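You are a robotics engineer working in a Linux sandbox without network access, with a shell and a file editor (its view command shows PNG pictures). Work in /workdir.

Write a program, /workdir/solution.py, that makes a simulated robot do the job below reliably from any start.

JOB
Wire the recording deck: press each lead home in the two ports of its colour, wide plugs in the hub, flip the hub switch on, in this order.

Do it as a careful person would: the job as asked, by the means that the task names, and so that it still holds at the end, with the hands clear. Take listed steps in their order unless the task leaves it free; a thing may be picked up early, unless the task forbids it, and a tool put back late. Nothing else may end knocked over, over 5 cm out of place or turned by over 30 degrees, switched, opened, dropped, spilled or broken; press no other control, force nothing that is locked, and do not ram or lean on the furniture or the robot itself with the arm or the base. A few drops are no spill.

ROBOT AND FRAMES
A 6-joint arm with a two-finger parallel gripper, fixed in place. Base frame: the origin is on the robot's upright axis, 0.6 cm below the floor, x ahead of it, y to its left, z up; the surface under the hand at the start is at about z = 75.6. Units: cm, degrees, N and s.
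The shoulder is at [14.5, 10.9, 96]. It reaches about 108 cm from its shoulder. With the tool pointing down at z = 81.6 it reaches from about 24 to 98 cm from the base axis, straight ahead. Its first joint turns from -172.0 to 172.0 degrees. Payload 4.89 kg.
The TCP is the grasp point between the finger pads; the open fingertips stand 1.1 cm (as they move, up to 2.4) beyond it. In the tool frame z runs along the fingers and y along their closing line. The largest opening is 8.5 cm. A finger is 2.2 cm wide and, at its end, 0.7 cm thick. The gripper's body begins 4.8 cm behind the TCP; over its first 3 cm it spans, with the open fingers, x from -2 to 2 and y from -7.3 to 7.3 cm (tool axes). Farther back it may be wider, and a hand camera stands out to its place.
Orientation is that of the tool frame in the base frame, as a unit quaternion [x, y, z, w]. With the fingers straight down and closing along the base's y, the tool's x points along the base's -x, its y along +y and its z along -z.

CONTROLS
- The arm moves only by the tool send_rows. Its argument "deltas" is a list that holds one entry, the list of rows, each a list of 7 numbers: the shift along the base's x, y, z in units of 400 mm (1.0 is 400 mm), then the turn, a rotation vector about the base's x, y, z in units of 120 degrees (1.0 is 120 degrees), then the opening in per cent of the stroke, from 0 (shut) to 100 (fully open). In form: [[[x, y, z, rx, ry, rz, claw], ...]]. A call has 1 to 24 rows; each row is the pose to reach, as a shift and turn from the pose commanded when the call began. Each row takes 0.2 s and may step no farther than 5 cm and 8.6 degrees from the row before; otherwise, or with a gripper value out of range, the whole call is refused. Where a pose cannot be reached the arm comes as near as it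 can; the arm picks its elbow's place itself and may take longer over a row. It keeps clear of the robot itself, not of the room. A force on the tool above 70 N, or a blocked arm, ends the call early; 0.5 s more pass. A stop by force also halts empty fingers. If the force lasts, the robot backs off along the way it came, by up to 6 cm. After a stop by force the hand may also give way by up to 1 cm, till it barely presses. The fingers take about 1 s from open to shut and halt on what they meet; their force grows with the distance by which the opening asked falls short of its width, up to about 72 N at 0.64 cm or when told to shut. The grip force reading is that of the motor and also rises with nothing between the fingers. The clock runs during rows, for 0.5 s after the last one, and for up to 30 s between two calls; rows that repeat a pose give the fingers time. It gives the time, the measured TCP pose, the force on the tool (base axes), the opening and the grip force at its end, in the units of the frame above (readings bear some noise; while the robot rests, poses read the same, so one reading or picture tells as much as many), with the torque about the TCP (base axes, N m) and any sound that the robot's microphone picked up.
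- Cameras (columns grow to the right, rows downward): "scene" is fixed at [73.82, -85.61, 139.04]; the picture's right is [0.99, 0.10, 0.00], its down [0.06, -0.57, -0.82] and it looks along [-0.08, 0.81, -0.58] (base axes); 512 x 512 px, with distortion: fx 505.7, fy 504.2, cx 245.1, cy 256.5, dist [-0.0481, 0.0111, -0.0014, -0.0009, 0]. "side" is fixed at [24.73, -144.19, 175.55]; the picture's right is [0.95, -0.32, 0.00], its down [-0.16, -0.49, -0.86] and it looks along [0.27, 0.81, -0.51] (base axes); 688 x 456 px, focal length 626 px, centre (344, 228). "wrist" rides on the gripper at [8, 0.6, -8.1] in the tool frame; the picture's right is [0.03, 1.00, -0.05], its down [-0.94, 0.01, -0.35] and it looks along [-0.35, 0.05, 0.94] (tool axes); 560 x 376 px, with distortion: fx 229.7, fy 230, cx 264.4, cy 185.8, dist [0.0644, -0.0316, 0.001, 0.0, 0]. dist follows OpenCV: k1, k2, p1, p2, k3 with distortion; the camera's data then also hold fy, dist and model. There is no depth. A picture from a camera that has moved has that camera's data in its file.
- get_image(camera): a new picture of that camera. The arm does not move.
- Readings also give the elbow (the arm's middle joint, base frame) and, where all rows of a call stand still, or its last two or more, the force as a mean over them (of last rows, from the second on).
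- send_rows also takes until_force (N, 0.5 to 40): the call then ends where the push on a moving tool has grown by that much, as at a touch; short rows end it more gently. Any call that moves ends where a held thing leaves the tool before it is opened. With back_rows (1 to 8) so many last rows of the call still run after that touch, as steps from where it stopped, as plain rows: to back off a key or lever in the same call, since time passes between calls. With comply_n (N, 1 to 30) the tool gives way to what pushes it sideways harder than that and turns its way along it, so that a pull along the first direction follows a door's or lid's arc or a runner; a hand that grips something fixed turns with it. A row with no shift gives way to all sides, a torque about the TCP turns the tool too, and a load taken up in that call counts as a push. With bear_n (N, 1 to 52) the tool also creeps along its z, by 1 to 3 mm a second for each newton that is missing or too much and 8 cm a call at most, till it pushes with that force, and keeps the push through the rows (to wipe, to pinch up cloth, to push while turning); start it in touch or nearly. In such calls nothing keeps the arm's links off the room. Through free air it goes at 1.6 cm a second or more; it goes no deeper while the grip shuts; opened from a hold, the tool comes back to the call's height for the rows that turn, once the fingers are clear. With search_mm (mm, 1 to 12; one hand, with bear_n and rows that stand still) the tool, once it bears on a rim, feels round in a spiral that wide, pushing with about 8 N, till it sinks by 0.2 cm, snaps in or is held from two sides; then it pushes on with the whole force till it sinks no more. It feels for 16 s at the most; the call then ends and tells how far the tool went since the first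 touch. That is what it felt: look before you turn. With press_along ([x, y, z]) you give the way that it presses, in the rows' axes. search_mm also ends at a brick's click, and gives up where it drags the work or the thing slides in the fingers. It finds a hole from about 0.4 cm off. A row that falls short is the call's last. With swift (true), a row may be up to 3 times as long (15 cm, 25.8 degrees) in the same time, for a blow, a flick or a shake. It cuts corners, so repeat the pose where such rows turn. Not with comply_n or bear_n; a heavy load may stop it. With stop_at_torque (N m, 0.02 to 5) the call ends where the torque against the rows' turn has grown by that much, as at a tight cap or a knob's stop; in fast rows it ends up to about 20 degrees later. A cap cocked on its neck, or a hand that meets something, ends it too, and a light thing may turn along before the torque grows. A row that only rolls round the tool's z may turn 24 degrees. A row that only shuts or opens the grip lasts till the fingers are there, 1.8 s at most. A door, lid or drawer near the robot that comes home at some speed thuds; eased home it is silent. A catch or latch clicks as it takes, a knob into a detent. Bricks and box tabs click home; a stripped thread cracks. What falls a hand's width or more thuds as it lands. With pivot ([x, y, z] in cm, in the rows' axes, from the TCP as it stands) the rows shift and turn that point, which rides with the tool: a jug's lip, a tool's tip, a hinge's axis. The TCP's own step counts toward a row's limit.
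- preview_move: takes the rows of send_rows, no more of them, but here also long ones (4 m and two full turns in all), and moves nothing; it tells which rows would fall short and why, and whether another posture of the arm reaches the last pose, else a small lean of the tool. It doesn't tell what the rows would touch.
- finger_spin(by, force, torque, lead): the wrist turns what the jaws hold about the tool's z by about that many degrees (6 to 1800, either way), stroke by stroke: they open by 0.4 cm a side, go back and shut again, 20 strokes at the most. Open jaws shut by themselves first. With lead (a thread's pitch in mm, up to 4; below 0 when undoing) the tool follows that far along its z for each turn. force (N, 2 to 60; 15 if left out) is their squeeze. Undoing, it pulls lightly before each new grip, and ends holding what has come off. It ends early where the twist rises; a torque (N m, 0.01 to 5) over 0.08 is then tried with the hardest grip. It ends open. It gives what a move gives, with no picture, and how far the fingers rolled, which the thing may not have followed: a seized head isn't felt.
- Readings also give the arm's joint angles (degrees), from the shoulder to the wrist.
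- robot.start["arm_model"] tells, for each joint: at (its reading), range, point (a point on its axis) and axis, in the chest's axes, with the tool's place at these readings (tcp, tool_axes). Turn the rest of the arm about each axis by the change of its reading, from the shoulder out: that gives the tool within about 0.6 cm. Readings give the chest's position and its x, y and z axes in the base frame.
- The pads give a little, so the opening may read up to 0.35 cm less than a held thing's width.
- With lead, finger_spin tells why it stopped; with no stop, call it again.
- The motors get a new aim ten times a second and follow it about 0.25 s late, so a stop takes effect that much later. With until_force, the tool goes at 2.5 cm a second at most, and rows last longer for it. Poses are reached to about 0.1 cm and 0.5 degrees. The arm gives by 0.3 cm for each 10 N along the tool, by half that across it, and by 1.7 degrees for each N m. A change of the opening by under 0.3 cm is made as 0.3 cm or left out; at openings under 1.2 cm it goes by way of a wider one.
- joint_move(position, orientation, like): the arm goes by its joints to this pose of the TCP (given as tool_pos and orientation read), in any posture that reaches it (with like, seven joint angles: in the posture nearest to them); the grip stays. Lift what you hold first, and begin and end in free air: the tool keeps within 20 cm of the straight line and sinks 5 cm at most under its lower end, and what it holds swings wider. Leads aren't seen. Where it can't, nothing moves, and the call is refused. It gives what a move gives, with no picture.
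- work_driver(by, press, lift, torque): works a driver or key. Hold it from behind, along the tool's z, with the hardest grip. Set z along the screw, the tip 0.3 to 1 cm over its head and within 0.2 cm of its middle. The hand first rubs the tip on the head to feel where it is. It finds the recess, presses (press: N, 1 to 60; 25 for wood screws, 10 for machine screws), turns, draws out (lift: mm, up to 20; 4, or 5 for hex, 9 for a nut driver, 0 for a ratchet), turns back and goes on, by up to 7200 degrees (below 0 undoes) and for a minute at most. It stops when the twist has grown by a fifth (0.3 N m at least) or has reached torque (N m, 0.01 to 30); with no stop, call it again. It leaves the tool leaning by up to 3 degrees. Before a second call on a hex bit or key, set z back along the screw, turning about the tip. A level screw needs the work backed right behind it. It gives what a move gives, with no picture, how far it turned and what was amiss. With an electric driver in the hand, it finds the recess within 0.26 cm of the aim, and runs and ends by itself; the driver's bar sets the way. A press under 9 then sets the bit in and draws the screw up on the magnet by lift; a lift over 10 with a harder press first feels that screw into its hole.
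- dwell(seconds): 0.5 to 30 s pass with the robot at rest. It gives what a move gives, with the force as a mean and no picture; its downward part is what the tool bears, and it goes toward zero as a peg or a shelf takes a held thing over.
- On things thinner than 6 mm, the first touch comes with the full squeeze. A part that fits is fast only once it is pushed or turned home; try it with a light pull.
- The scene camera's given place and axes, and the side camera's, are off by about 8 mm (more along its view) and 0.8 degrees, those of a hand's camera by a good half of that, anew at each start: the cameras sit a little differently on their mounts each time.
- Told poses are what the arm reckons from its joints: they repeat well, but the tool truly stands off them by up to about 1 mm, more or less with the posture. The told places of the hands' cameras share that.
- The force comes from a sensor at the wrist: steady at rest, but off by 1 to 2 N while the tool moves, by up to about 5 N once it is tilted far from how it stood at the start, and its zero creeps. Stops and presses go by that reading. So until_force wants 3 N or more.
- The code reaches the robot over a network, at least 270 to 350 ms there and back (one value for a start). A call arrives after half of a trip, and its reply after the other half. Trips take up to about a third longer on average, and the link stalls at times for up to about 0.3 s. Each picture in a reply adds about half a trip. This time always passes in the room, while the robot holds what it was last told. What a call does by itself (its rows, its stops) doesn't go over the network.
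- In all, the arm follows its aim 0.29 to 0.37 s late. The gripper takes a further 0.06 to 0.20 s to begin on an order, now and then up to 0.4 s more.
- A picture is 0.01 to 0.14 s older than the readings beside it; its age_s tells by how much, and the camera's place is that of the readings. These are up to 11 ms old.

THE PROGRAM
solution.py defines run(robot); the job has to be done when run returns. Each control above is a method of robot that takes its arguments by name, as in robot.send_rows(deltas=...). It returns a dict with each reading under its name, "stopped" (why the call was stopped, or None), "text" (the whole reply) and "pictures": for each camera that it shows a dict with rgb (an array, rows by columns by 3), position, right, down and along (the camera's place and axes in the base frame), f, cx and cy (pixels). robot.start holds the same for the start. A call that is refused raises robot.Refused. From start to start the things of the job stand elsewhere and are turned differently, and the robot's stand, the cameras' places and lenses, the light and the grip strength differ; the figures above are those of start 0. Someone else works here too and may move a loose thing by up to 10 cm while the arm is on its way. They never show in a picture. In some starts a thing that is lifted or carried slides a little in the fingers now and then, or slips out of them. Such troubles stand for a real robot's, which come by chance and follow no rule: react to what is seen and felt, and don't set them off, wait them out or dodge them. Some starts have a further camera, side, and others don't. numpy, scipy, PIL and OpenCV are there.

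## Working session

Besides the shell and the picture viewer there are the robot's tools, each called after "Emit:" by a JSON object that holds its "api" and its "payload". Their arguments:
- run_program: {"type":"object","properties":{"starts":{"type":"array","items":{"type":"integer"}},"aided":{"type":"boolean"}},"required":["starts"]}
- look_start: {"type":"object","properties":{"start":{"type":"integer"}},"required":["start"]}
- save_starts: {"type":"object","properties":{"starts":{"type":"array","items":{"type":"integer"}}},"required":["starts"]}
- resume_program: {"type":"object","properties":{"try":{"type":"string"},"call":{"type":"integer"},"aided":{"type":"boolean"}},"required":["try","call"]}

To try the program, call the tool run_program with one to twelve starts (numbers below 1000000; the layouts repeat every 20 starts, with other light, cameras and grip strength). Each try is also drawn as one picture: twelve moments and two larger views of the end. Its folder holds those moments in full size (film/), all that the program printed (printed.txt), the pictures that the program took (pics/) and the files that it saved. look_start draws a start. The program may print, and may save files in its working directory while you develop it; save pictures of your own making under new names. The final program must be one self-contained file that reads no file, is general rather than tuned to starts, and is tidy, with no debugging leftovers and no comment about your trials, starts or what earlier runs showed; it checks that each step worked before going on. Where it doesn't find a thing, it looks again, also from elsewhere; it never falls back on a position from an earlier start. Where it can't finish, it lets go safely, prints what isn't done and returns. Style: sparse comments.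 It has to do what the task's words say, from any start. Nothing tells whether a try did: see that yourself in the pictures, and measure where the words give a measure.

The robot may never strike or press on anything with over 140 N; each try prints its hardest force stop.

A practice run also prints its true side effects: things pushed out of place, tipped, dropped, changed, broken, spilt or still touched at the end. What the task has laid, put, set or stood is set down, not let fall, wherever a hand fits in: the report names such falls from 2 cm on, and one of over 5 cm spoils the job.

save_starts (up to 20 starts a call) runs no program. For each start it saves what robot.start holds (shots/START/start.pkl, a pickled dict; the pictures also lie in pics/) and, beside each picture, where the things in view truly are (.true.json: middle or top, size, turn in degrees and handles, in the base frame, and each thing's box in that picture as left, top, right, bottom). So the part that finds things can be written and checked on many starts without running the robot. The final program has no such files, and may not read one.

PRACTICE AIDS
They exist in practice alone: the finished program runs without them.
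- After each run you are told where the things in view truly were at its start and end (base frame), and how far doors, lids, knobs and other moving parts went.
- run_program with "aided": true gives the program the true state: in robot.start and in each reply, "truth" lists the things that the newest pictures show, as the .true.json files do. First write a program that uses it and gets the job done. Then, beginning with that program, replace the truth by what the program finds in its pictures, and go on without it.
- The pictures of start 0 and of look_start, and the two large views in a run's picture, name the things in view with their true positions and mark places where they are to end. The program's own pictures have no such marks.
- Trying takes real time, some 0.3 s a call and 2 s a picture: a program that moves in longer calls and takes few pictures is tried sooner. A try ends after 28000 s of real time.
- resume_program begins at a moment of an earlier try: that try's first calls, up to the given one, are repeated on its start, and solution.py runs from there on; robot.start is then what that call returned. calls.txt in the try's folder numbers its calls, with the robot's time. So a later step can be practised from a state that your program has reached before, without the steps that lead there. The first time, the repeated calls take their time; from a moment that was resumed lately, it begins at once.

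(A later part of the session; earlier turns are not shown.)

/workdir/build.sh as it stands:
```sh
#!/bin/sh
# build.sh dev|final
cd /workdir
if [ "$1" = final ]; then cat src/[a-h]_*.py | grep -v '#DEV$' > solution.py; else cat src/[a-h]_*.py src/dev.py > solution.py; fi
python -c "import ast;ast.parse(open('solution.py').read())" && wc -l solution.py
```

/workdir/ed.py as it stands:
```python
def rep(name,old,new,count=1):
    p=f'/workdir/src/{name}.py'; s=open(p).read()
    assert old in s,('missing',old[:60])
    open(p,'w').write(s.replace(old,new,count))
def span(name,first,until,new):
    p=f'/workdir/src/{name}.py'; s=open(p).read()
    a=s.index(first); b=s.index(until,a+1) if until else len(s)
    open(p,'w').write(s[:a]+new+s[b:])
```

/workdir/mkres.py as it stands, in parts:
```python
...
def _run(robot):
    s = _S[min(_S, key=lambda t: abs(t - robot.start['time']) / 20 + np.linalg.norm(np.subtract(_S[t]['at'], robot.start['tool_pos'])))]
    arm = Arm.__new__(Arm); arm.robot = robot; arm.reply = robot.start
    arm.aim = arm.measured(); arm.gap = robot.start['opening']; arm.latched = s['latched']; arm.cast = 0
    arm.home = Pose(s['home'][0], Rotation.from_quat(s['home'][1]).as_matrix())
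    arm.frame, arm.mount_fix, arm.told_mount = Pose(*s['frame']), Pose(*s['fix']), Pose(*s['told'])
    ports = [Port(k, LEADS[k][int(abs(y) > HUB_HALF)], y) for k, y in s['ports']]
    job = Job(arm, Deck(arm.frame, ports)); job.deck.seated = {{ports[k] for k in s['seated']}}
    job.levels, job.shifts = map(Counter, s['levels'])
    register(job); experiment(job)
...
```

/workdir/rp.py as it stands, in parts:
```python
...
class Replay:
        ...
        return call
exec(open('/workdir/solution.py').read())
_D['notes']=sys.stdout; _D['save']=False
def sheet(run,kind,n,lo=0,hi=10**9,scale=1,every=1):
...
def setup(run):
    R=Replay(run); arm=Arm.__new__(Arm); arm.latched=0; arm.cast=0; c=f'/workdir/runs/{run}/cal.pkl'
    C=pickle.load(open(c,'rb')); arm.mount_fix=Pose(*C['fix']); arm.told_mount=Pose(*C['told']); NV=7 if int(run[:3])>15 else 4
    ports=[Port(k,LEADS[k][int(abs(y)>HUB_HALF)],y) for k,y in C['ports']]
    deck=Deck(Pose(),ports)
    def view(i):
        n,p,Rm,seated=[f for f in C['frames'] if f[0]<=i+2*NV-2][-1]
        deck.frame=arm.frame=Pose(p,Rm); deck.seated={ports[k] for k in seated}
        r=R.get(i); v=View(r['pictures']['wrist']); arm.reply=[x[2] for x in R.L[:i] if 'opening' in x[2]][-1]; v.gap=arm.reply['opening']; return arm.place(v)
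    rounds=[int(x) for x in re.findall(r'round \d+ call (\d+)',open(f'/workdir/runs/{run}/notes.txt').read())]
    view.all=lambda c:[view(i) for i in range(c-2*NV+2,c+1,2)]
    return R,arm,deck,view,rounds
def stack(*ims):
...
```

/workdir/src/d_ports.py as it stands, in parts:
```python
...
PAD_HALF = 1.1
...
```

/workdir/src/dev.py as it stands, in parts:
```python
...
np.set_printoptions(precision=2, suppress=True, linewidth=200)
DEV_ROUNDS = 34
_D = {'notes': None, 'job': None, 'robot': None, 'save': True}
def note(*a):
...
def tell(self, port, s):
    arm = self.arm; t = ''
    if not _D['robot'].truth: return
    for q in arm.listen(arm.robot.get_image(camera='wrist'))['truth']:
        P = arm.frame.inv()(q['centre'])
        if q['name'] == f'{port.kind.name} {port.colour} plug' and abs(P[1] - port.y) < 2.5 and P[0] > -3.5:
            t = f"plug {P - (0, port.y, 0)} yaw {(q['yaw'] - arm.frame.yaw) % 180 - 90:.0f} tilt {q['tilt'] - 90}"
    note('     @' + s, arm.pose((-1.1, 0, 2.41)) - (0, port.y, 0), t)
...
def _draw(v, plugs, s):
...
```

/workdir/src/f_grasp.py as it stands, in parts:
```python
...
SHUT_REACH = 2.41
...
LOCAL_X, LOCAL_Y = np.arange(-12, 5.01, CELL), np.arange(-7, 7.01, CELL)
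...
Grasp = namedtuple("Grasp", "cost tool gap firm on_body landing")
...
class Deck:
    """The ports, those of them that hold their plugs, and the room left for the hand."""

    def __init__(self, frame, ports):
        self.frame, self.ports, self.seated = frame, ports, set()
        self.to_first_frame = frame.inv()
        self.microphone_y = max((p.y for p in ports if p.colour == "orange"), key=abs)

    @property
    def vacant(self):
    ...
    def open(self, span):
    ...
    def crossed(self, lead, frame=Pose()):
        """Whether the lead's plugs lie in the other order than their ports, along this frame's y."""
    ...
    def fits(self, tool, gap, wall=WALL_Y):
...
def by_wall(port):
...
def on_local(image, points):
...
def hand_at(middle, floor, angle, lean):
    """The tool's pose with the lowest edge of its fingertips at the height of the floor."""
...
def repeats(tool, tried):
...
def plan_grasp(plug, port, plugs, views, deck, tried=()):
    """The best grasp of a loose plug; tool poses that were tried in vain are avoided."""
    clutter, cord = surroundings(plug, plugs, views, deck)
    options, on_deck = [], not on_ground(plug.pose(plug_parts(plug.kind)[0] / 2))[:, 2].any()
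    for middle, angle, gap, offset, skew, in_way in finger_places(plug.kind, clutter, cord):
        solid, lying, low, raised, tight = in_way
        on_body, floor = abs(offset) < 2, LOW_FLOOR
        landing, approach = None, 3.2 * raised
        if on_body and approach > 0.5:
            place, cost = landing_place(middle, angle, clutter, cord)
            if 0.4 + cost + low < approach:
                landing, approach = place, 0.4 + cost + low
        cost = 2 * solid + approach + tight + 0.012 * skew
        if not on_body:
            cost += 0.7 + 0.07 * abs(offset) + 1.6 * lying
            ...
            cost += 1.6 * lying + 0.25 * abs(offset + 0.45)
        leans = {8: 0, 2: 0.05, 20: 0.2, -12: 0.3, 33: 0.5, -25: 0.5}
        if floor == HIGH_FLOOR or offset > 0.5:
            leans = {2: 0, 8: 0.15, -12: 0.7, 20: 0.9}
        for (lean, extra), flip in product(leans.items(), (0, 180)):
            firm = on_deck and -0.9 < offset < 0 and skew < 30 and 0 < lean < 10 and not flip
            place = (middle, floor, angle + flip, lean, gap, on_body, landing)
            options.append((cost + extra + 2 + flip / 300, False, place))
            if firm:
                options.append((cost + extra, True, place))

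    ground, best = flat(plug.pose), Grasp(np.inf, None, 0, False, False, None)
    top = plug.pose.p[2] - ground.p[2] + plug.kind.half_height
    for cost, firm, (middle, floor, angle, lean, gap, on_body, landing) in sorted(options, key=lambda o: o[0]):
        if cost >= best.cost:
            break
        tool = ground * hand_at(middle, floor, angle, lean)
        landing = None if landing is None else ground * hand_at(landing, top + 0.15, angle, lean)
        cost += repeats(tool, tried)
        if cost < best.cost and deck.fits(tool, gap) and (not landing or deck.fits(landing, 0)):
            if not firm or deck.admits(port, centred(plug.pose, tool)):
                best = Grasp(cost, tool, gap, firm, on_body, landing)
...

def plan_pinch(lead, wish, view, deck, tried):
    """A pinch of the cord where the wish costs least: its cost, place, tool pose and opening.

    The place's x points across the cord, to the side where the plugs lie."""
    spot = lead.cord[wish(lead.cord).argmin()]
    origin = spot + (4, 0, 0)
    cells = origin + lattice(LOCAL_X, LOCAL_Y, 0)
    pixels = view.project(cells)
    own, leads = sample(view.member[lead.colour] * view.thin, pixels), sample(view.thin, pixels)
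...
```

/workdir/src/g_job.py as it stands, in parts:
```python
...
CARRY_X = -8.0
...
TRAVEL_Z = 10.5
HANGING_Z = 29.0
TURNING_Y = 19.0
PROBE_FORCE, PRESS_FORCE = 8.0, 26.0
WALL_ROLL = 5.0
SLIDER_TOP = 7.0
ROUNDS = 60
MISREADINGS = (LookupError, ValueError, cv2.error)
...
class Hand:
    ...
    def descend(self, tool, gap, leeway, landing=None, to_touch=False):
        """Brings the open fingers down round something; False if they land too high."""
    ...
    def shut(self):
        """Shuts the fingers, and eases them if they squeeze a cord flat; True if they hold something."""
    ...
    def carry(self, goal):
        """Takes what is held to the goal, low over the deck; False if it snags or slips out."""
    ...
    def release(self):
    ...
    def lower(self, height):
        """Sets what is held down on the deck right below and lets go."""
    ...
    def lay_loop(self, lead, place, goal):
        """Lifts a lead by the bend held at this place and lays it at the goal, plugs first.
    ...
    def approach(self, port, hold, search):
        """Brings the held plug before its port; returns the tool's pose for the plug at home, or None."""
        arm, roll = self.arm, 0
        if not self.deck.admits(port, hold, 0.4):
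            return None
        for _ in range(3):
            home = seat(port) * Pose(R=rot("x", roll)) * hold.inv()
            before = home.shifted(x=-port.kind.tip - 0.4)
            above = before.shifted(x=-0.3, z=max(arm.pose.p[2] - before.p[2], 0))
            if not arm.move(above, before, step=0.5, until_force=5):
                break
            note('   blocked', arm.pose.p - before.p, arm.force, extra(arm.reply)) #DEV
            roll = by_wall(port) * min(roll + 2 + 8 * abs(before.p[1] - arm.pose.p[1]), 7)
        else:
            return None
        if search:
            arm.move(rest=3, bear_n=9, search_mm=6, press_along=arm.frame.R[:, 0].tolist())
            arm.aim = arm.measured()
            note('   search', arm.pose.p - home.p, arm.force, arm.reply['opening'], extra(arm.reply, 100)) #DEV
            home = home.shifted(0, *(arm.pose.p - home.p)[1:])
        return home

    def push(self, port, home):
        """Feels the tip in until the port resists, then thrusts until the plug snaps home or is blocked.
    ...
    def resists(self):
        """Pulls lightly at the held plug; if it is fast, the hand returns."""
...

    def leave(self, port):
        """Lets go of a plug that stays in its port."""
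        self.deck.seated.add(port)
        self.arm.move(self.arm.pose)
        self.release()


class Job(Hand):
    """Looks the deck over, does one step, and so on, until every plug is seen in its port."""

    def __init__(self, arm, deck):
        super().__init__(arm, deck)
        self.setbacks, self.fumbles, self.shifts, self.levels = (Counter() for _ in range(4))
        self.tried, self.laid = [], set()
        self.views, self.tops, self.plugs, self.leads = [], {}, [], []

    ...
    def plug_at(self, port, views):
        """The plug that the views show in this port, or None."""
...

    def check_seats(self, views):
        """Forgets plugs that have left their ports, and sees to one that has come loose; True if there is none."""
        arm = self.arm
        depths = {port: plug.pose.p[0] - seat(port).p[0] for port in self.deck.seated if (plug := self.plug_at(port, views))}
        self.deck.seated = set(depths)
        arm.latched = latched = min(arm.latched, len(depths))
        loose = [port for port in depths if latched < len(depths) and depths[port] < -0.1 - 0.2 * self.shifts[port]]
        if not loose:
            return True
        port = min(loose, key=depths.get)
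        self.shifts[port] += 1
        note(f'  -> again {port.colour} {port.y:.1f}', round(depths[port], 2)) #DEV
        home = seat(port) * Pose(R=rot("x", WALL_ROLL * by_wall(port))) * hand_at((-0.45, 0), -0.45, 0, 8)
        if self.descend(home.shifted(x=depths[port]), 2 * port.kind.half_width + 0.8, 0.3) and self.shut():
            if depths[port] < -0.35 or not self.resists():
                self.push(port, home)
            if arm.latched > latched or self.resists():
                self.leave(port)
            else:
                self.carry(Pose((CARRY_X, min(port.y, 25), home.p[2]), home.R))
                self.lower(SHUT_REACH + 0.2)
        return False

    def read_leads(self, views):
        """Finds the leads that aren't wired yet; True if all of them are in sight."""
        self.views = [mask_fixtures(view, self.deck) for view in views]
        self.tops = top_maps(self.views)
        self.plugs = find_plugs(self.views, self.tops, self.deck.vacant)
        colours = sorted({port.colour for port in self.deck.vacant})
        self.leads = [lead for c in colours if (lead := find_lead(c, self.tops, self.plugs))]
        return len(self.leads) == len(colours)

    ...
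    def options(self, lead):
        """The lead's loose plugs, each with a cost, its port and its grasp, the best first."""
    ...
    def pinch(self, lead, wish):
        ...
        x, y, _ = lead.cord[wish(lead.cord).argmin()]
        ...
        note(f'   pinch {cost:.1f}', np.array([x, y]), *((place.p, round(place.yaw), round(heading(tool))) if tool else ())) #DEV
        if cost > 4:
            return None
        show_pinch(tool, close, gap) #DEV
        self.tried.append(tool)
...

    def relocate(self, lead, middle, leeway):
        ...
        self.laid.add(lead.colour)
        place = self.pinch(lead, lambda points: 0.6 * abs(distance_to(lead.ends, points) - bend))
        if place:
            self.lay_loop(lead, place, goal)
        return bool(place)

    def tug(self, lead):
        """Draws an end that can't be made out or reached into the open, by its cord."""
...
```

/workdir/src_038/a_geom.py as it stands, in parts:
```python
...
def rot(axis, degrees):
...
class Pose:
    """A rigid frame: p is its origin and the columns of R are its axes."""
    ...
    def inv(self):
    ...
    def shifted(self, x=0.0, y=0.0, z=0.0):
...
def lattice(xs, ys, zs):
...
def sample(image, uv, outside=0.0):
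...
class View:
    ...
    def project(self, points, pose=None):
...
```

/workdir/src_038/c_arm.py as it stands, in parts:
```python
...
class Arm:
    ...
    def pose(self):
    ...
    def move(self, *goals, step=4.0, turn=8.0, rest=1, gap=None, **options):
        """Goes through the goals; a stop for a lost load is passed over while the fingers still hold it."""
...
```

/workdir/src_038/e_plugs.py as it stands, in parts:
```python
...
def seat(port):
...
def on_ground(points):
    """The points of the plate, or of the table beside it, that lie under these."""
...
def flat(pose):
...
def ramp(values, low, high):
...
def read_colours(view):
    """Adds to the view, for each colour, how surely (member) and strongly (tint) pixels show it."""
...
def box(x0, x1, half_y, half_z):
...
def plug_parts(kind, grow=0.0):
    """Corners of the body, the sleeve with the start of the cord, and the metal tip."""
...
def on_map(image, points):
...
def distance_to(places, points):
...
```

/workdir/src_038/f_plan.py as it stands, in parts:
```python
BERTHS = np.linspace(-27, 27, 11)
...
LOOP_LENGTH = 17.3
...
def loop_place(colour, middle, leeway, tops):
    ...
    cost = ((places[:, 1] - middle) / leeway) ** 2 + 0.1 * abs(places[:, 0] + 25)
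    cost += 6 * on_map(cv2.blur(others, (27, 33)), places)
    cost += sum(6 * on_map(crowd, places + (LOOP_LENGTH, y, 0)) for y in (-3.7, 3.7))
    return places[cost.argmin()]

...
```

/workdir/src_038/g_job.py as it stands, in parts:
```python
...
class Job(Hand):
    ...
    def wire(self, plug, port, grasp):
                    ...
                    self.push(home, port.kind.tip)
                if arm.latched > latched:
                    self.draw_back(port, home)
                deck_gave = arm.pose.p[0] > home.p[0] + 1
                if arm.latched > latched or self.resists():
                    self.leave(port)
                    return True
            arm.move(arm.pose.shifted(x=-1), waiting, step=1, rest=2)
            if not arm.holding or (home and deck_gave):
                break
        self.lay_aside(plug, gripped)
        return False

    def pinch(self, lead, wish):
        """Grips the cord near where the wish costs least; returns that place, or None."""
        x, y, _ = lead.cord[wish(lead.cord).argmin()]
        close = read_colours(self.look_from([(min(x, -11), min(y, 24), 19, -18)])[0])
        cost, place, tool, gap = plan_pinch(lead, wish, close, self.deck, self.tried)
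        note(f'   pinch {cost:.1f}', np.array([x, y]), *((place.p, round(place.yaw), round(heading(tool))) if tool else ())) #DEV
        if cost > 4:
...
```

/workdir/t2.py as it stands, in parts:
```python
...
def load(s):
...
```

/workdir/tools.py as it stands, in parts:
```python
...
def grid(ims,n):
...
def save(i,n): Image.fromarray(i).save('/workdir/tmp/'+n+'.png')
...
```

```bash
cd /workdir && cp -r src src_045 && python - <<'E'
from ed import *
span('f_grasp','def plan_pinch',None,'''def finger_room(others, itself):
    """How far from a cord a finger best stands, with its cost, given the cords at each mm outward."""
    faces = np.arange(4, 15)
    under = np.convolve(others + itself, np.ones(10))[faces + 8]
    costs = 4 * ramp(others.cumsum()[faces], 2, 16) + np.sqrt(np.maximum(under - 2, 0)) / 3 + 0.04 * abs(faces - 8)
    return faces[costs.argmin()] / 10, costs.min()


def plan_pinch(lead, wish, view, deck, tried):
    """A pinch of this cord alone, where the wish costs least: its cost, place, tool pose and opening.

    The place's x points across the cord, to the side where the plugs lie."""
    spot = lead.cord[wish(lead.cord).argmin()]
    origin = spot + (4, 0, 0)
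    cells = origin + lattice(LOCAL_X, LOCAL_Y, 0)
    pixels = view.project(cells)
    own, leads = sample(view.member[lead.colour] * view.thin, pixels), sample(view.thin, pixels)
    others = cv2.morphologyEx(np.float32(leads - own), cv2.MORPH_OPEN, np.ones((2, 2)))
    points = cells[(own > 0.5) & (distance_to(lead.cord, cells) < 1)][:, :2]
    lengthwise, outward = np.linspace(-1.3, 1.3, 14)[:, None, None], np.arange(24)[:, None] / 10
    best = np.inf, None, None, 0
    for point in points[::6]:
        near = points[np.linalg.norm(points - point, axis=1) < 1.2]
        if len(near) < 20:
            continue
        middle = near.mean(0)
        spreads, axes = np.linalg.eigh(np.cov(near.T))
        across = axes[:, 0] * np.sign(axes[:, 0] @ (lead.ends.mean(0)[:2] - middle))
        patches = [middle - origin[:2] + lengthwise * axes[:, 1] + outward * side for side in (across, -across)]
        faces, in_way = np.transpose([finger_room(on_local(others, p).sum(0), on_local(own, p).sum(0)) for p in patches])
        cost = wish(middle) + in_way.sum() + 2 * ramp(spreads[1], 0.35, 0.15) + 1.5 * ramp(spreads[0], 0.04, 0.08)
        place = Pose((*middle, 0), rot("z", np.degrees(np.arctan2(across[1], across[0]))))
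        floor, gap = on_ground(place(box(-1.5, 1.5, PAD_HALF, 0)))[:, 2].max(), max(faces.sum(), 1.25)
        cost += 1.5 * (floor - on_ground(place.p)[2])
        for side, lean in product((90, -90), (0, 20, 35)):
            tool = place * hand_at(((faces[0] - faces[1]) / 2, 0), floor, side, lean)
            total = cost + lean / 40 + 0.2 * ((side < 0) != deck.crossed(lead, place)) + repeats(tool, tried)
            if total < best[0] and deck.fits(tool, gap):
                best = total, place, tool, gap
    return best
''')
rep('f_grasp','''            if firm:
                options.append((cost + extra, True, place))
''','''            if firm:
                options.append((cost + extra + 2.2 * ramp(top - 2 * plug.kind.half_height, 0.25, 0.45), True, place))
''')
rep('f_grasp','''    options, on_deck = [], not on_ground(plug.pose(plug_parts(plug.kind)[0] / 2))[:, 2].any()
''','''    options, on_deck = [], not on_ground(plug.pose(plug_parts(plug.kind)[0] / 2))[:, 2].any()
    ground = flat(plug.pose)
    top = plug.pose.p[2] - ground.p[2] + plug.kind.half_height
''')
rep('f_grasp','''    ground, best = flat(plug.pose), Grasp(np.inf, None, 0, False, False, None)
    top = plug.pose.p[2] - ground.p[2] + plug.kind.half_height
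''','''    best = Grasp(np.inf, None, 0, False, False, None)
''')
rep('g_job','if cost > 4:\n            return None\n        show_pinch','if not tool:\n            return None\n        show_pinch')
rep('g_job','0.6 * abs(distance_to(lead.ends, points) - bend)','0.5 * abs(distance_to(lead.ends, points) - bend)')
E
./build.sh dev; cat pn.py
```

```text
1926 solution.py
import sys,glob,re,os
for d in sorted(glob.glob(f'/workdir/runs/{sys.argv[1]}*'),key=lambda d:int(d.split('start')[-1])):
    if not os.path.exists(d+'/notes.txt'): continue
    out=[]
    for r in re.split(r'\nround ',open(d+'/notes.txt').read())[1:]:
        if 'pinch' not in r and 'body False' not in r: continue
        m=re.search(r'landed \[(.*?)\](.*)\n\s+shut (\S+) (\S+)',r)
        if m: out.append(f"{float(m[1].split()[2]):.2f}{'s' if 'stopped' in m[2] else ''}:{m[3]}"); g=m[4]
    print(d.split('start')[-1],g,*out)
```

```bash
cd /workdir && cat > t19.py <<'E'
from rp import *
from multiprocessing import Pool
def one(a):
    run,c,colour=a
    R,arm,deck,view,rounds=setup(run); deck.to_first_frame=Pose(*pickle.load(open(f'runs/{run}/cal.pkl','rb'))['frames'][0][1:3]).inv()
    job=Job(arm,deck); _D['notes']=open('/dev/null','w')
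    job.read_leads([read_colours(v) for v in view.all(c)])
    lead=[l for l in job.leads if l.colour==colour][0]
    k=[i for i in range(c+1,c+6) if R.L[i][0]=='get_image'][0]
    close=read_colours(view(k))
    reach=distance_to(lead.ends,lead.cord); bend=reach[reach<LOOP_LENGTH+3].max()
    t=time.time(); cost,place,tool,gap=plan_pinch(lead,lambda p:0.5*abs(distance_to(lead.ends,p)-bend),close,deck,[]); t=time.time()-t
    im=_draw(close,[],2)
    for s in (1,-1):
        q=tool([(x,s*(gap/2+y),SHUT_REACH) for x,y in ((-1.1,0),(1.1,0),(1.1,.72),(-1.1,.72))])
        cv2.polylines(im,[np.round(close.project(q)*2).astype(np.int32)],True,(0,255,255))
    q=close.project(tool((0,0,SHUT_REACH)))*2
    im=cv2.resize(cv2.getRectSubPix(im,(300,300),(float(q[0]),float(q[1]))),(200,200),interpolation=cv2.INTER_AREA)
    cv2.putText(im,f'{run[-2:]}:{c} {colour[0]} {cost:.1f} o{bend-distance_to(lead.ends,place.p):.1f} {t:.1f}s',(3,12),0,.4,(255,255,255))
    return cost,im
jobs=[]
for d in sorted(glob.glob(f'runs/{sys.argv[1]}*')):
    for r in re.split(r'\nround ',open(d+'/notes.txt').read())[1:]:
        if (m:=re.search(r'-> move (\w+)',r)) and float(re.search(r'pinch (\S+)',r)[1])>float(sys.argv[2]): jobs.append((d.split('/')[-1],int(r.split()[2]),m[1]))
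with Pool(4) as p: out=p.map(one,jobs)
print(len(out)); save(grid([i for c,i in out],8),'a')
E
nproc; time python t19.py 045 0.7
```

```text
2multiprocessing.pool.RemoteTraceback: 
"""
Traceback (most recent call last):
  File "/workdir/t19.py", line 6, in one
    job=Job(arm,deck); _D['notes']=open('/dev/null','w')
                       ^^
NameError: name '_D' is not defined
"""

The above exception was the direct cause of the following exception:

Traceback (most recent call last):
  File "/workdir/t19.py", line 25, in <module>
    with Pool(4) as p: out=p.map(one,jobs)
                           ~~~~~^^^^^^^^^^
NameError: name '_D' is not defined

real	0m1.040s
user	0m0.877s
sys	0m0.978s
```

View /workdir/tmp/a.png

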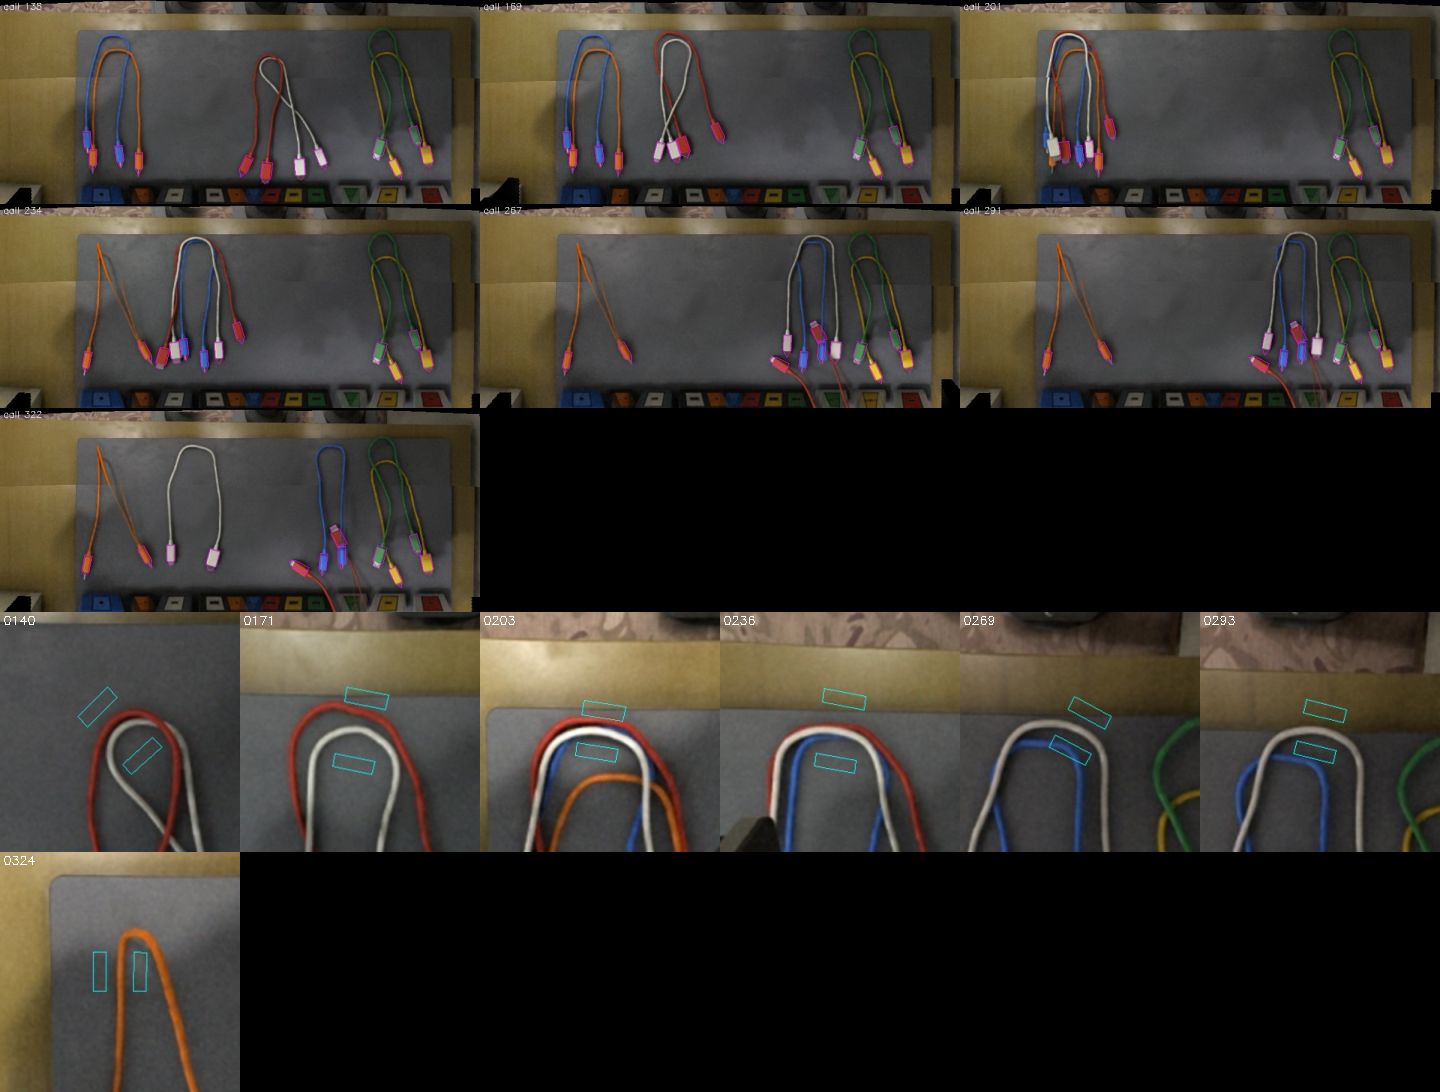

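```bash
cd /workdir && sed -i '1a from rp import _D,_draw' t19.py && sed -i 's/Pool(4)/Pool(2)/' t19.py && time python t19.py 045 0.7
```

```text
multiprocessing.pool.RemoteTraceback: 
"""
Traceback (most recent call last):
  File "/workdir/t19.py", line 6, in one
    R,arm,deck,view,rounds=setup(run); deck.to_first_frame=Pose(*pickle.load(open(f'runs/{run}/cal.pkl','rb'))['frames'][0][1:3]).inv()
                           ~~~~~^^^^^
  File "/workdir/rp.py", line 32, in setup
    C=pickle.load(open(c,'rb')); arm.mount_fix=Pose(*C['fix']); arm.told_mount=Pose(*C['told']); NV=7 if int(run[:3])>15 else 4
EOFError: Ran out of input
"""

The above exception was the direct cause of the following exception:

Traceback (most recent call last):
  File "/workdir/t19.py", line 26, in <module>
    with Pool(2) as p: out=p.map(one,jobs)
                           ~~~~~^^^^^^^^^^
EOFError: Ran out of input

real	0m24.339s
user	0m40.186s
sys	0m2.059s
```

```bash
cd /workdir && cat build.sh; cat src_045/[a-h]_*.py src_045/dev.py > tmp/old045.py; cat > recal.py <<'E'
import sys,os,shutil
src=open('rp.py').read().replace('/workdir/solution.py','/workdir/tmp/old045.py'); exec(src)
r=sys.argv[1]; os.makedirs(f'tmp/{r}',exist_ok=True); R=Replay(r); os.chdir(f'tmp/{r}'); _D['save']=True; _D['notes']=None
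run(R); shutil.copy('cal.pkl',f'/workdir/runs/{r}/cal.pkl'); os.remove('log.pkl')
E
time (for s in 32 38 39; do OMP_NUM_THREADS=1 python recal.py 045_start$s & done; wait); for s in 32 38 39; do grep -c '^round' tmp/045_start$s/notes.txt runs/045_start$s/notes.txt; done
```

```text
#!/bin/sh
# build.sh dev|final
cd /workdir
if [ "$1" = final ]; then cat src/[a-h]_*.py | grep -v '#DEV$' > solution.py; else cat src/[a-h]_*.py src/dev.py > solution.py; fi
python -c "import ast;ast.parse(open('solution.py').read())" && wc -l solution.py
EXC
EXC
EXC
tmp/045_start32/notes.txt:27
runs/045_start32/notes.txt:27
tmp/045_start38/notes.txt:30
runs/045_start38/notes.txt:30
tmp/045_start39/notes.txt:14
runs/045_start39/notes.txt:14
real	3m16.631s
user	6m0.707s
sys	0m3.220s
```

```bash
cd /workdir && time python t19.py 045 0.7
```

```text
32
real	0m31.603s
user	0m58.288s
sys	0m2.848s
```

View /workdir/tmp/a.png

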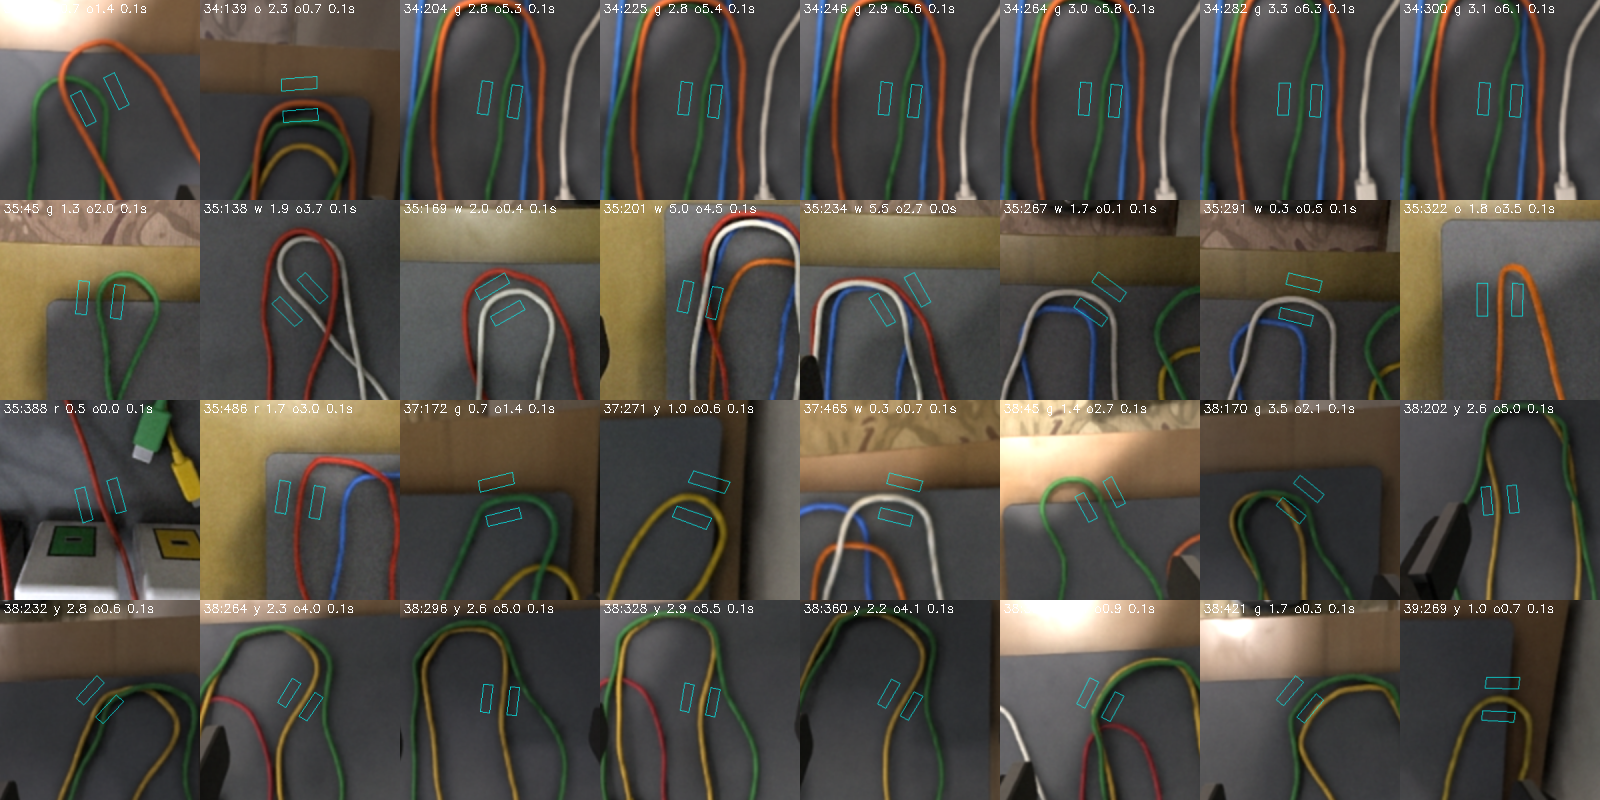

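```bash
cd /workdir && python - <<'E'
from ed import *
rep('g_job','HANGING_Z = 29.0','HANGING_Z = 32.0')
rep('f_plan','cost += 6 * on_map(cv2.blur(others, (27, 33)), places)','cost += 12 * on_map(cv2.blur(others, (27, 33)), places)')
rep('g_job','WALL_ROLL = 5.0\n','WALL_ROLL = 5.0\nPLUG_SAG = 0.04\n')
rep('g_job','home = seat(port) * Pose(R=rot("x", roll)) * hold.inv()','home = seat(port) * Pose((0, 0, PLUG_SAG), rot("x", roll)) * hold.inv()')
span('g_job','    def leave(self, port):','class Job(Hand)','''    def leave(self, port, latched):
        """Lets go of the plug if it has snapped home since this count, or holds; True if so."""
        arm = self.arm
        if arm.latched <= latched and not self.resists():
            return False
        arm.move(arm.pose)
        self.release()
        self.deck.seated.add(port)
        self.deck.unheard[port] = arm.latched <= latched and self.deck.unheard[port]
        return True


''')
rep('f_grasp','''        self.frame, self.ports, self.seated = frame, ports, set()
''','''        self.frame, self.ports, self.seated, self.snapped = frame, ports, set(), set()
''')
rep('f_grasp','''"""The ports, those of them that hold their plugs, and the room left for the hand."""''','''"""The ports, those that hold their plugs, those that were heard to snap, and the room left for the hand."""''')
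rep('g_job','''        self.deck.unheard[port] = arm.latched <= latched and self.deck.unheard[port]
''','''        if arm.latched > latched:
            self.deck.snapped.add(port)
''')
span('g_job','    def check_seats(self, views):','    def read_leads','''    def check_seats(self, views):
        """Forgets plugs that have left their ports, and sees to one that isn't fast; True if there is none."""
        arm, deck = self.arm, self.deck
        depths = {port: plug.pose.p[0] - seat(port).p[0] for port in deck.seated if (plug := self.plug_at(port, views))}
        deck.seated = set(depths)
        deck.snapped &= deck.seated
        arm.latched = min(arm.latched, len(depths))
        doubts = {port: (port not in deck.snapped) - depth - 0.2 * self.shifts[port] for port, depth in depths.items()}
        if arm.latched == len(depths) or max(doubts.values(), default=0) < 0.1:
            return True
        port = max(doubts, key=doubts.get)
        self.shifts[port] += 1
        note(f'  -> again {port.colour} {port.y:.1f}', round(depths[port], 2)) #DEV
        self.press_again(port, depths[port])
        return False

''')
rep('g_job','''        if arm.latched > latched:
            self.deck.snapped.add(port)
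        return True
''','''        if arm.latched > latched:
            self.deck.snapped.add(port)
        return True

    def press_again(self, port, depth):
        """Takes a new grip of a plug that stands this deep in its port; it ends at home or on the deck."""
        latched, gap = self.arm.latched, 2 * port.kind.half_width + 0.8
        home, rolled = (seat(port) * Pose(R=rot("x", roll * by_wall(port))) * hand_at((-0.45, 0), -0.45, 0, 8)
                        for roll in (1, WALL_ROLL))
        if self.descend(rolled.shifted(x=depth), gap, 0.3):
            self.arm.move(home.shifted(x=depth), gap=gap - 0.4, until_force=5)
            if self.shut():
                if depth < -0.35 or not self.resists() or port not in self.deck.snapped:
                    self.push(port, home)
                if not self.leave(port, latched):
                    self.carry(Pose((CARRY_X, min(port.y, 25), home.p[2]), home.R))
                    self.lower(SHUT_REACH + 0.2)
''')
rep('g_job','''                if arm.latched > latched or self.resists():
                    self.leave(port)
                    return True
''','''                if self.leave(port, latched):
                    return True
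''')
rep('dev','DEV_ROUNDS = 34','DEV_ROUNDS = 44')
E
sed -i "s/job.deck.seated = {{ports\[k\] for k in s\['seated'\]}}/job.deck.seated = {{ports[k] for k in s['seated']}}; job.deck.snapped = {{p for p in job.deck.seated if s['latched'] >= len(s['seated']) or p.y < 27}}/" mkres.py; grep -n snapped mkres.py
python mkres.py - 3 045_start38:891 045_start39:452 045_start35:138 045_start38:202 045_start34:204 && python lint.py | head
```

```text
24:    job = Job(arm, Deck(arm.frame, ports)); job.deck.seated = {{ports[k] for k in s['seated']}}; job.deck.snapped = {{p for p in job.deck.seated if s['latched'] >= len(s['seated']) or p.y < 27}}
1939 solution.py
undefined set() set()
unused ['leverage', '__call__', 'tell', '__mul__', '__getattr__']
long [406, 1173, 1512, 1559, 1646, 1723, 1863, 1874, 1888, 1895, 1898, 1901, 1917, 1920, 1925, 1942, 1946, 1952]
```

Emit:
{"api": "resume_program", "payload": {"try": "045_start39", "call": 451}}

```text
start 39: the program ran to its end; ended at 1216 s after 130 calls; force stops 0; side effects: the hand isn't clear of rd white b; picture: runs/046_start39/film.png
truly, at the start (base frame, cm): red lead middle [67.4, 4.8, 76.8]; wide red plug middle [78.6, 9.2, 77.0], turned -86.0 degrees; narrow red plug middle [77.6, 1.6, 77.0], turned -70.0 degrees; yellow lead middle [70.0, 41.6, 76.7]; wide yellow plug middle [80.7, 41.1, 77.0], turned -127.0 degrees; narrow yellow plug middle [80.0, 37.8, 77.0], turned -92.0 degrees; green lead middle [68.0, -11.8, 76.9]; wide green plug middle [76.5, -10.0, 77.0], turned -136.0 degrees; narrow green plug middle [79.7, -16.9, 77.0], turned -108.0 degrees; white lead middle [68.1, 15.7, 76.8]; wide white plug middle [80.0, 18.0, 77.0], turned -91.0 degrees; narrow white plug middle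 [77.6, 12.2, 77.0], turned -77.0 degrees; orange lead middle [69.4, -5.1, 76.8]; round orange plug middle [79.2, -0.8, 77.1], turned -88.0 degrees; round orange plug middle [81.4, -4.9, 77.1], turned -72.0 degrees; blue lead middle [69.8, 24.7, 76.8]
truly, at the end (base frame, cm): red lead middle [80.5, 28.6, 79.2]; wide red plug middle [83.6, 14.1, 78.9], turned -90.0 degrees; narrow red plug middle [83.4, 39.9, 78.9], turned -90.0 degrees; yellow lead middle [73.4, 25.9, 78.2]; wide yellow plug middle [83.6, 17.5, 78.9], turned 90.0 degrees; narrow yellow plug middle [83.4, 33.3, 78.9], turned 91.0 degrees; green lead middle [72.9, 25.4, 78.0]; wide green plug middle [83.6, 20.9, 78.9], turned 90.0 degrees; narrow green plug middle [83.5, 26.9, 78.9], turned 90.0 degrees; white lead middle [72.9, 1.8, 77.7]; wide white plug middle [83.6, 3.9, 78.9], turned -90.0 degrees; narrow white plug middle [83.6, -2.1, 79.0], turned -90.0 degrees; orange lead middle [69.8, -13.6, 77.2]; round orange plug middle [80.5, -10.7, 77.1], turned -90.0 degrees; round orange plug middle [81.2, -15.2, 77.3], turned -85.0 degrees; blue lead middle [67.2, -13.0, 76.8]
```

Emit:
{"api": "resume_program", "payload": {"try": "045_start38", "call": 201}}

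```text
start 38: the program ran to its end; ended at 739 s after 128 calls; force stops 0; side effects: the hand isn't clear of rd green a; picture: runs/047_start38/film.png
truly, at the start (base frame, cm): red lead middle [64.1, -13.8, 76.3]; wide red plug middle [75.0, -13.5, 76.5], turned -117.0 degrees; narrow red plug middle [74.2, -18.7, 76.5], turned -93.0 degrees; yellow lead middle [65.3, 16.0, 76.3]; wide yellow plug middle [75.6, 15.7, 76.5], turned -106.0 degrees; narrow yellow plug middle [76.2, 13.0, 76.5], turned -100.0 degrees; green lead middle [53.5, -31.5, 76.3]; wide green plug middle [62.3, -30.4, 76.5], turned -127.0 degrees; narrow green plug middle [64.8, -36.3, 76.5], turned -95.0 degrees; white lead middle [63.6, -2.1, 76.3]; wide white plug middle [73.3, -0.5, 76.5], turned -120.0 degrees; narrow white plug middle [75.1, -4.4, 76.5], turned -86.0 degrees; orange lead middle [58.8, -23.1, 76.3]; round orange plug middle [66.7, -22.6, 76.6], turned -123.0 degrees; round orange plug middle [71.1, -29.5, 76.6], turned -114.0 degrees; blue lead middle [65.3, 5.0, 76.3]
truly, at the end (base frame, cm): red lead middle [64.3, -13.8, 76.3]; wide red plug middle [75.3, -13.5, 76.5], turned -117.0 degrees; narrow red plug middle [74.4, -18.8, 76.5], turned -94.0 degrees; yellow lead middle [66.3, 7.7, 77.5]; wide yellow plug middle [77.8, -5.4, 78.5], turned 79.0 degrees; narrow yellow plug middle [65.9, 25.8, 75.6], turned 164.0 degrees; green lead middle [68.5, 3.2, 77.5]; wide green plug middle [78.5, -2.0, 78.5], turned 80.0 degrees; narrow green plug middle [79.5, 3.9, 78.4], turned 79.0 degrees; white lead middle [60.2, -23.2, 76.3]; wide white plug middle [70.8, -21.0, 76.5], turned -121.0 degrees; narrow white plug middle [70.6, -28.9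, 76.5], turned -94.0 degrees; orange lead middle [57.6, -32.9, 76.7]; round orange plug middle [66.6, -30.1, 77.7], turned -102.0 degrees; round orange plug middle [70.1, -36.6, 76.6], turned -97.0 degrees; blue lead middle [56.0, -32.5, 76.3]
```

Emit:
{"api": "resume_program", "payload": {"try": "045_start35", "call": 137}}

```text
start 35: the program ran to its end; ended at 563 s after 124 calls; force stops 0; side effects: the hand isn't clear of rd green b; picture: runs/048_start35/film.png
truly, at the start (base frame, cm): red lead middle [61.1, -0.5, 76.6]; wide red plug middle [72.2, 0.9, 76.7], turned -90.0 degrees; narrow red plug middle [71.5, -2.6, 76.7], turned -109.0 degrees; yellow lead middle [57.8, 20.6, 76.5]; wide yellow plug middle [66.4, 27.0, 76.7], turned -77.0 degrees; narrow yellow plug middle [69.2, 22.1, 76.7], turned -58.0 degrees; green lead middle [58.1, -27.5, 76.6]; wide green plug middle [67.4, -23.0, 76.7], turned -44.0 degrees; narrow green plug middle [68.4, -25.9, 76.7], turned -83.0 degrees; white lead middle [60.5, 3.2, 76.5]; wide white plug middle [71.0, 6.3, 76.7], turned -80.0 degrees; narrow white plug middle [68.9, 9.5, 76.7], turned -62.0 degrees; orange lead middle [58.5, -15.1, 76.5]; round orange plug middle [68.7, -8.3, 76.8], turned -66.0 degrees; round orange plug middle [69.2, -14.3, 76.8], turned -68.0 degrees; blue lead middle [58.3, 13.2, 76.5]
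truly, at the end (base frame, cm): red lead middle [59.8, -3.9, 76.6]; wide red plug middle [69.3, -0.2, 76.7], turned 123.0 degrees; narrow red plug middle [70.6, -4.2, 76.7], turned 94.0 degrees; yellow lead middle [57.8, 20.7, 76.5]; wide yellow plug middle [66.8, 27.1, 76.7], turned -72.0 degrees; narrow yellow plug middle [69.2, 21.5, 76.7], turned -63.0 degrees; green lead middle [61.7, 11.4, 77.8]; wide green plug middle [72.9, 9.1, 78.6], turned 96.0 degrees; narrow green plug middle [72.1, 15.0, 78.7], turned 96.0 degrees; white lead middle [59.6, -11.0, 76.6]; wide white plug middle [72.8, -11.1, 76.7], turned -100.0 degrees; narrow white plug middle [66.8, -17.1, 76.7], turned -111.0 degrees; orange lead middle [62.4, -25.2, 76.6]; round orange plug middle [73.3, -20.4, 76.8], turned -84.0 degrees; round orange plug middle [73.6, -28.1, 76.8], turned -84.0 degrees; blue lead middle [60.6, -27.0, 76.5]
```

```bash
cd /workdir; for r in 046 047 048; do python sm.py $r; done; head -30 runs/046_start39/notes.txt | cut -c1-150; python -c "
from rp import *
save(stack(*[sheet(r,'round',4,0,1000,0.5) for r in ('046_start39','047_start38','048_start35')],sheet('047_start38','grasp',8,0,1000,0.7),sheet('048_start35','grasp',8,0,1000,0.7)),'a')"
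```

```text
046_start39 aR+JU wR1.5+J wW+J nW+J  
047_start38 14:mY26f nG+J wG+J wY+J  
048_start35 14:mW-11f 46:wG0.9>!shut wG+J nG+J  
frame [84.81 12.39 76.42] 0.3 [ 8.21 -0.64 -8.6 ] b-27.17 o-20.48 w-14.48 w-8.49 o-5.10 b-1.69 r1.70 y5.10 g8.49 g14.48 y20.97 r27.44
  shift [0. 0. 0.] [0. 0. 0.] 25 18
round 0 call 14 t 999 seated 5 latched 4 slid 0.0 0.0
   seat red 27.4 [-0.17  0.04  0.04] 0.75 [0.99 0.99 0.5 ]
  -> again red 27.4 -0.17
   landed [-0.01 -0.05  0.02] 
   shut 1.29 85.7 
   pulled [-0.01 -0.01 -0.01] [-1.2   0.81 -0.8 ] ['stopped in row 3: the force on the tool changed by as much a']
      -0.05 [-0.15  0.05 -0.02] [-3.61  0.84 -0.34] 1.29 
      0.25 [-0.13  0.05  0.01] [-12.73  -0.49   0.74] 1.29 
      jab -0.65 [ 0.1  -0.01 -0.02] [-13.21  -1.03   1.3 ] ['heard: snap']
  shift [0. 0. 0.] [0. 0. 0.] 23 21
round 1 call 44 t 1048 seated 5 latched 5 slid 0.0 0.0
  plan 2.3 B[-28,-21]2 O[-29,-22]2 R[4,31]1 W[-22,-11]2
   wide [-12.22   5.18   0.84] -114 score 0.86 grasp 1.5 cost 1.6
  -> wide red to 1.7
   close [-0.02  0.01 -0.  ] 0 0.83
   grasp cost 1.51 firm True body True gap 2.74 [-0.45  0.    0.22] skew 0 lean 8 z 0.84 
   landed [-0.01 -0.01 -0.04] 
   shut 1.68 86.3 
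   carried [-1.14  1.53 -0.45] 1.73 
   held [ 0.09 -0.03 -0.  ] pitch 1.3 score 0.58 kept 0.54 
      -0.85 [-0.87  0.03 -0.01] [-1.42  0.64  0.69] 1.73 
      -0.55 [-0.67  0.03  0.01] [-5.84  1.25 -0.34] 1.73 
      -0.25 [-0.52 -0.02  0.02] [-11.78   1.94   0.14] 1.73 
      jab -0.82 [0.06 0.03 0.04] [-12.1    0.56   0.4 ] ['heard: snap']
  shift [0. 0. 0.] [0. 0. 0.] 23 17
round 2 call 78 t 1112 seated 6 latched 6 slid 0.0 0.0
  plan 2.3 B[-28,-21]2 O[-29,-22]2 W[-22,-11]2
   narrow [ -5.18 -19.51   0.45] 5 score 0.89 grasp 0.4 cost 1.9
```

View /workdir/tmp/a.png

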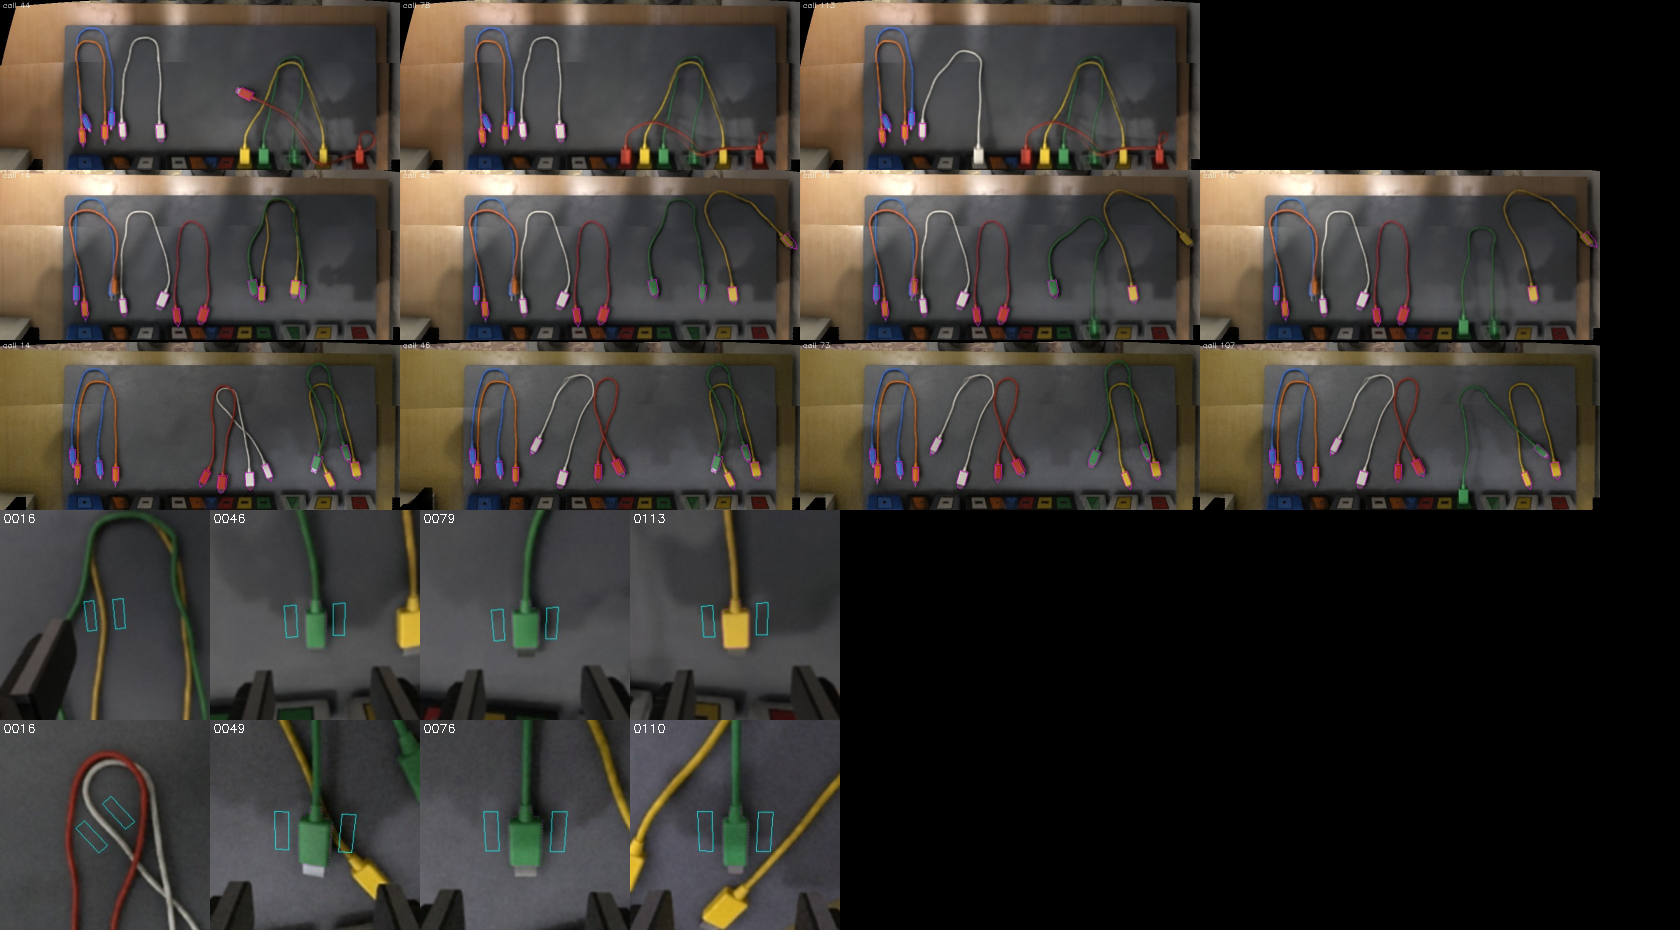

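```bash
cd /workdir && python - <<'E'
from ed import *
rep('g_job','''        if place:
            self.lay_loop(lead, place, goal)
''','''        if place:
            splay = 1.5 * max(bend - distance_to(lead.ends, place.p) - 1.5, 0)
            goal[1] = np.clip(goal[1], BERTHS[0] + splay / 2, BERTHS[-1] - splay)
            self.lay_loop(lead, place, goal)
''')
E
./build.sh final && python lint.py; ./build.sh dev
```

```text
1804 solution.py
undefined set() set()
unused ['__call__', '__mul__']
long []
1941 solution.py
```

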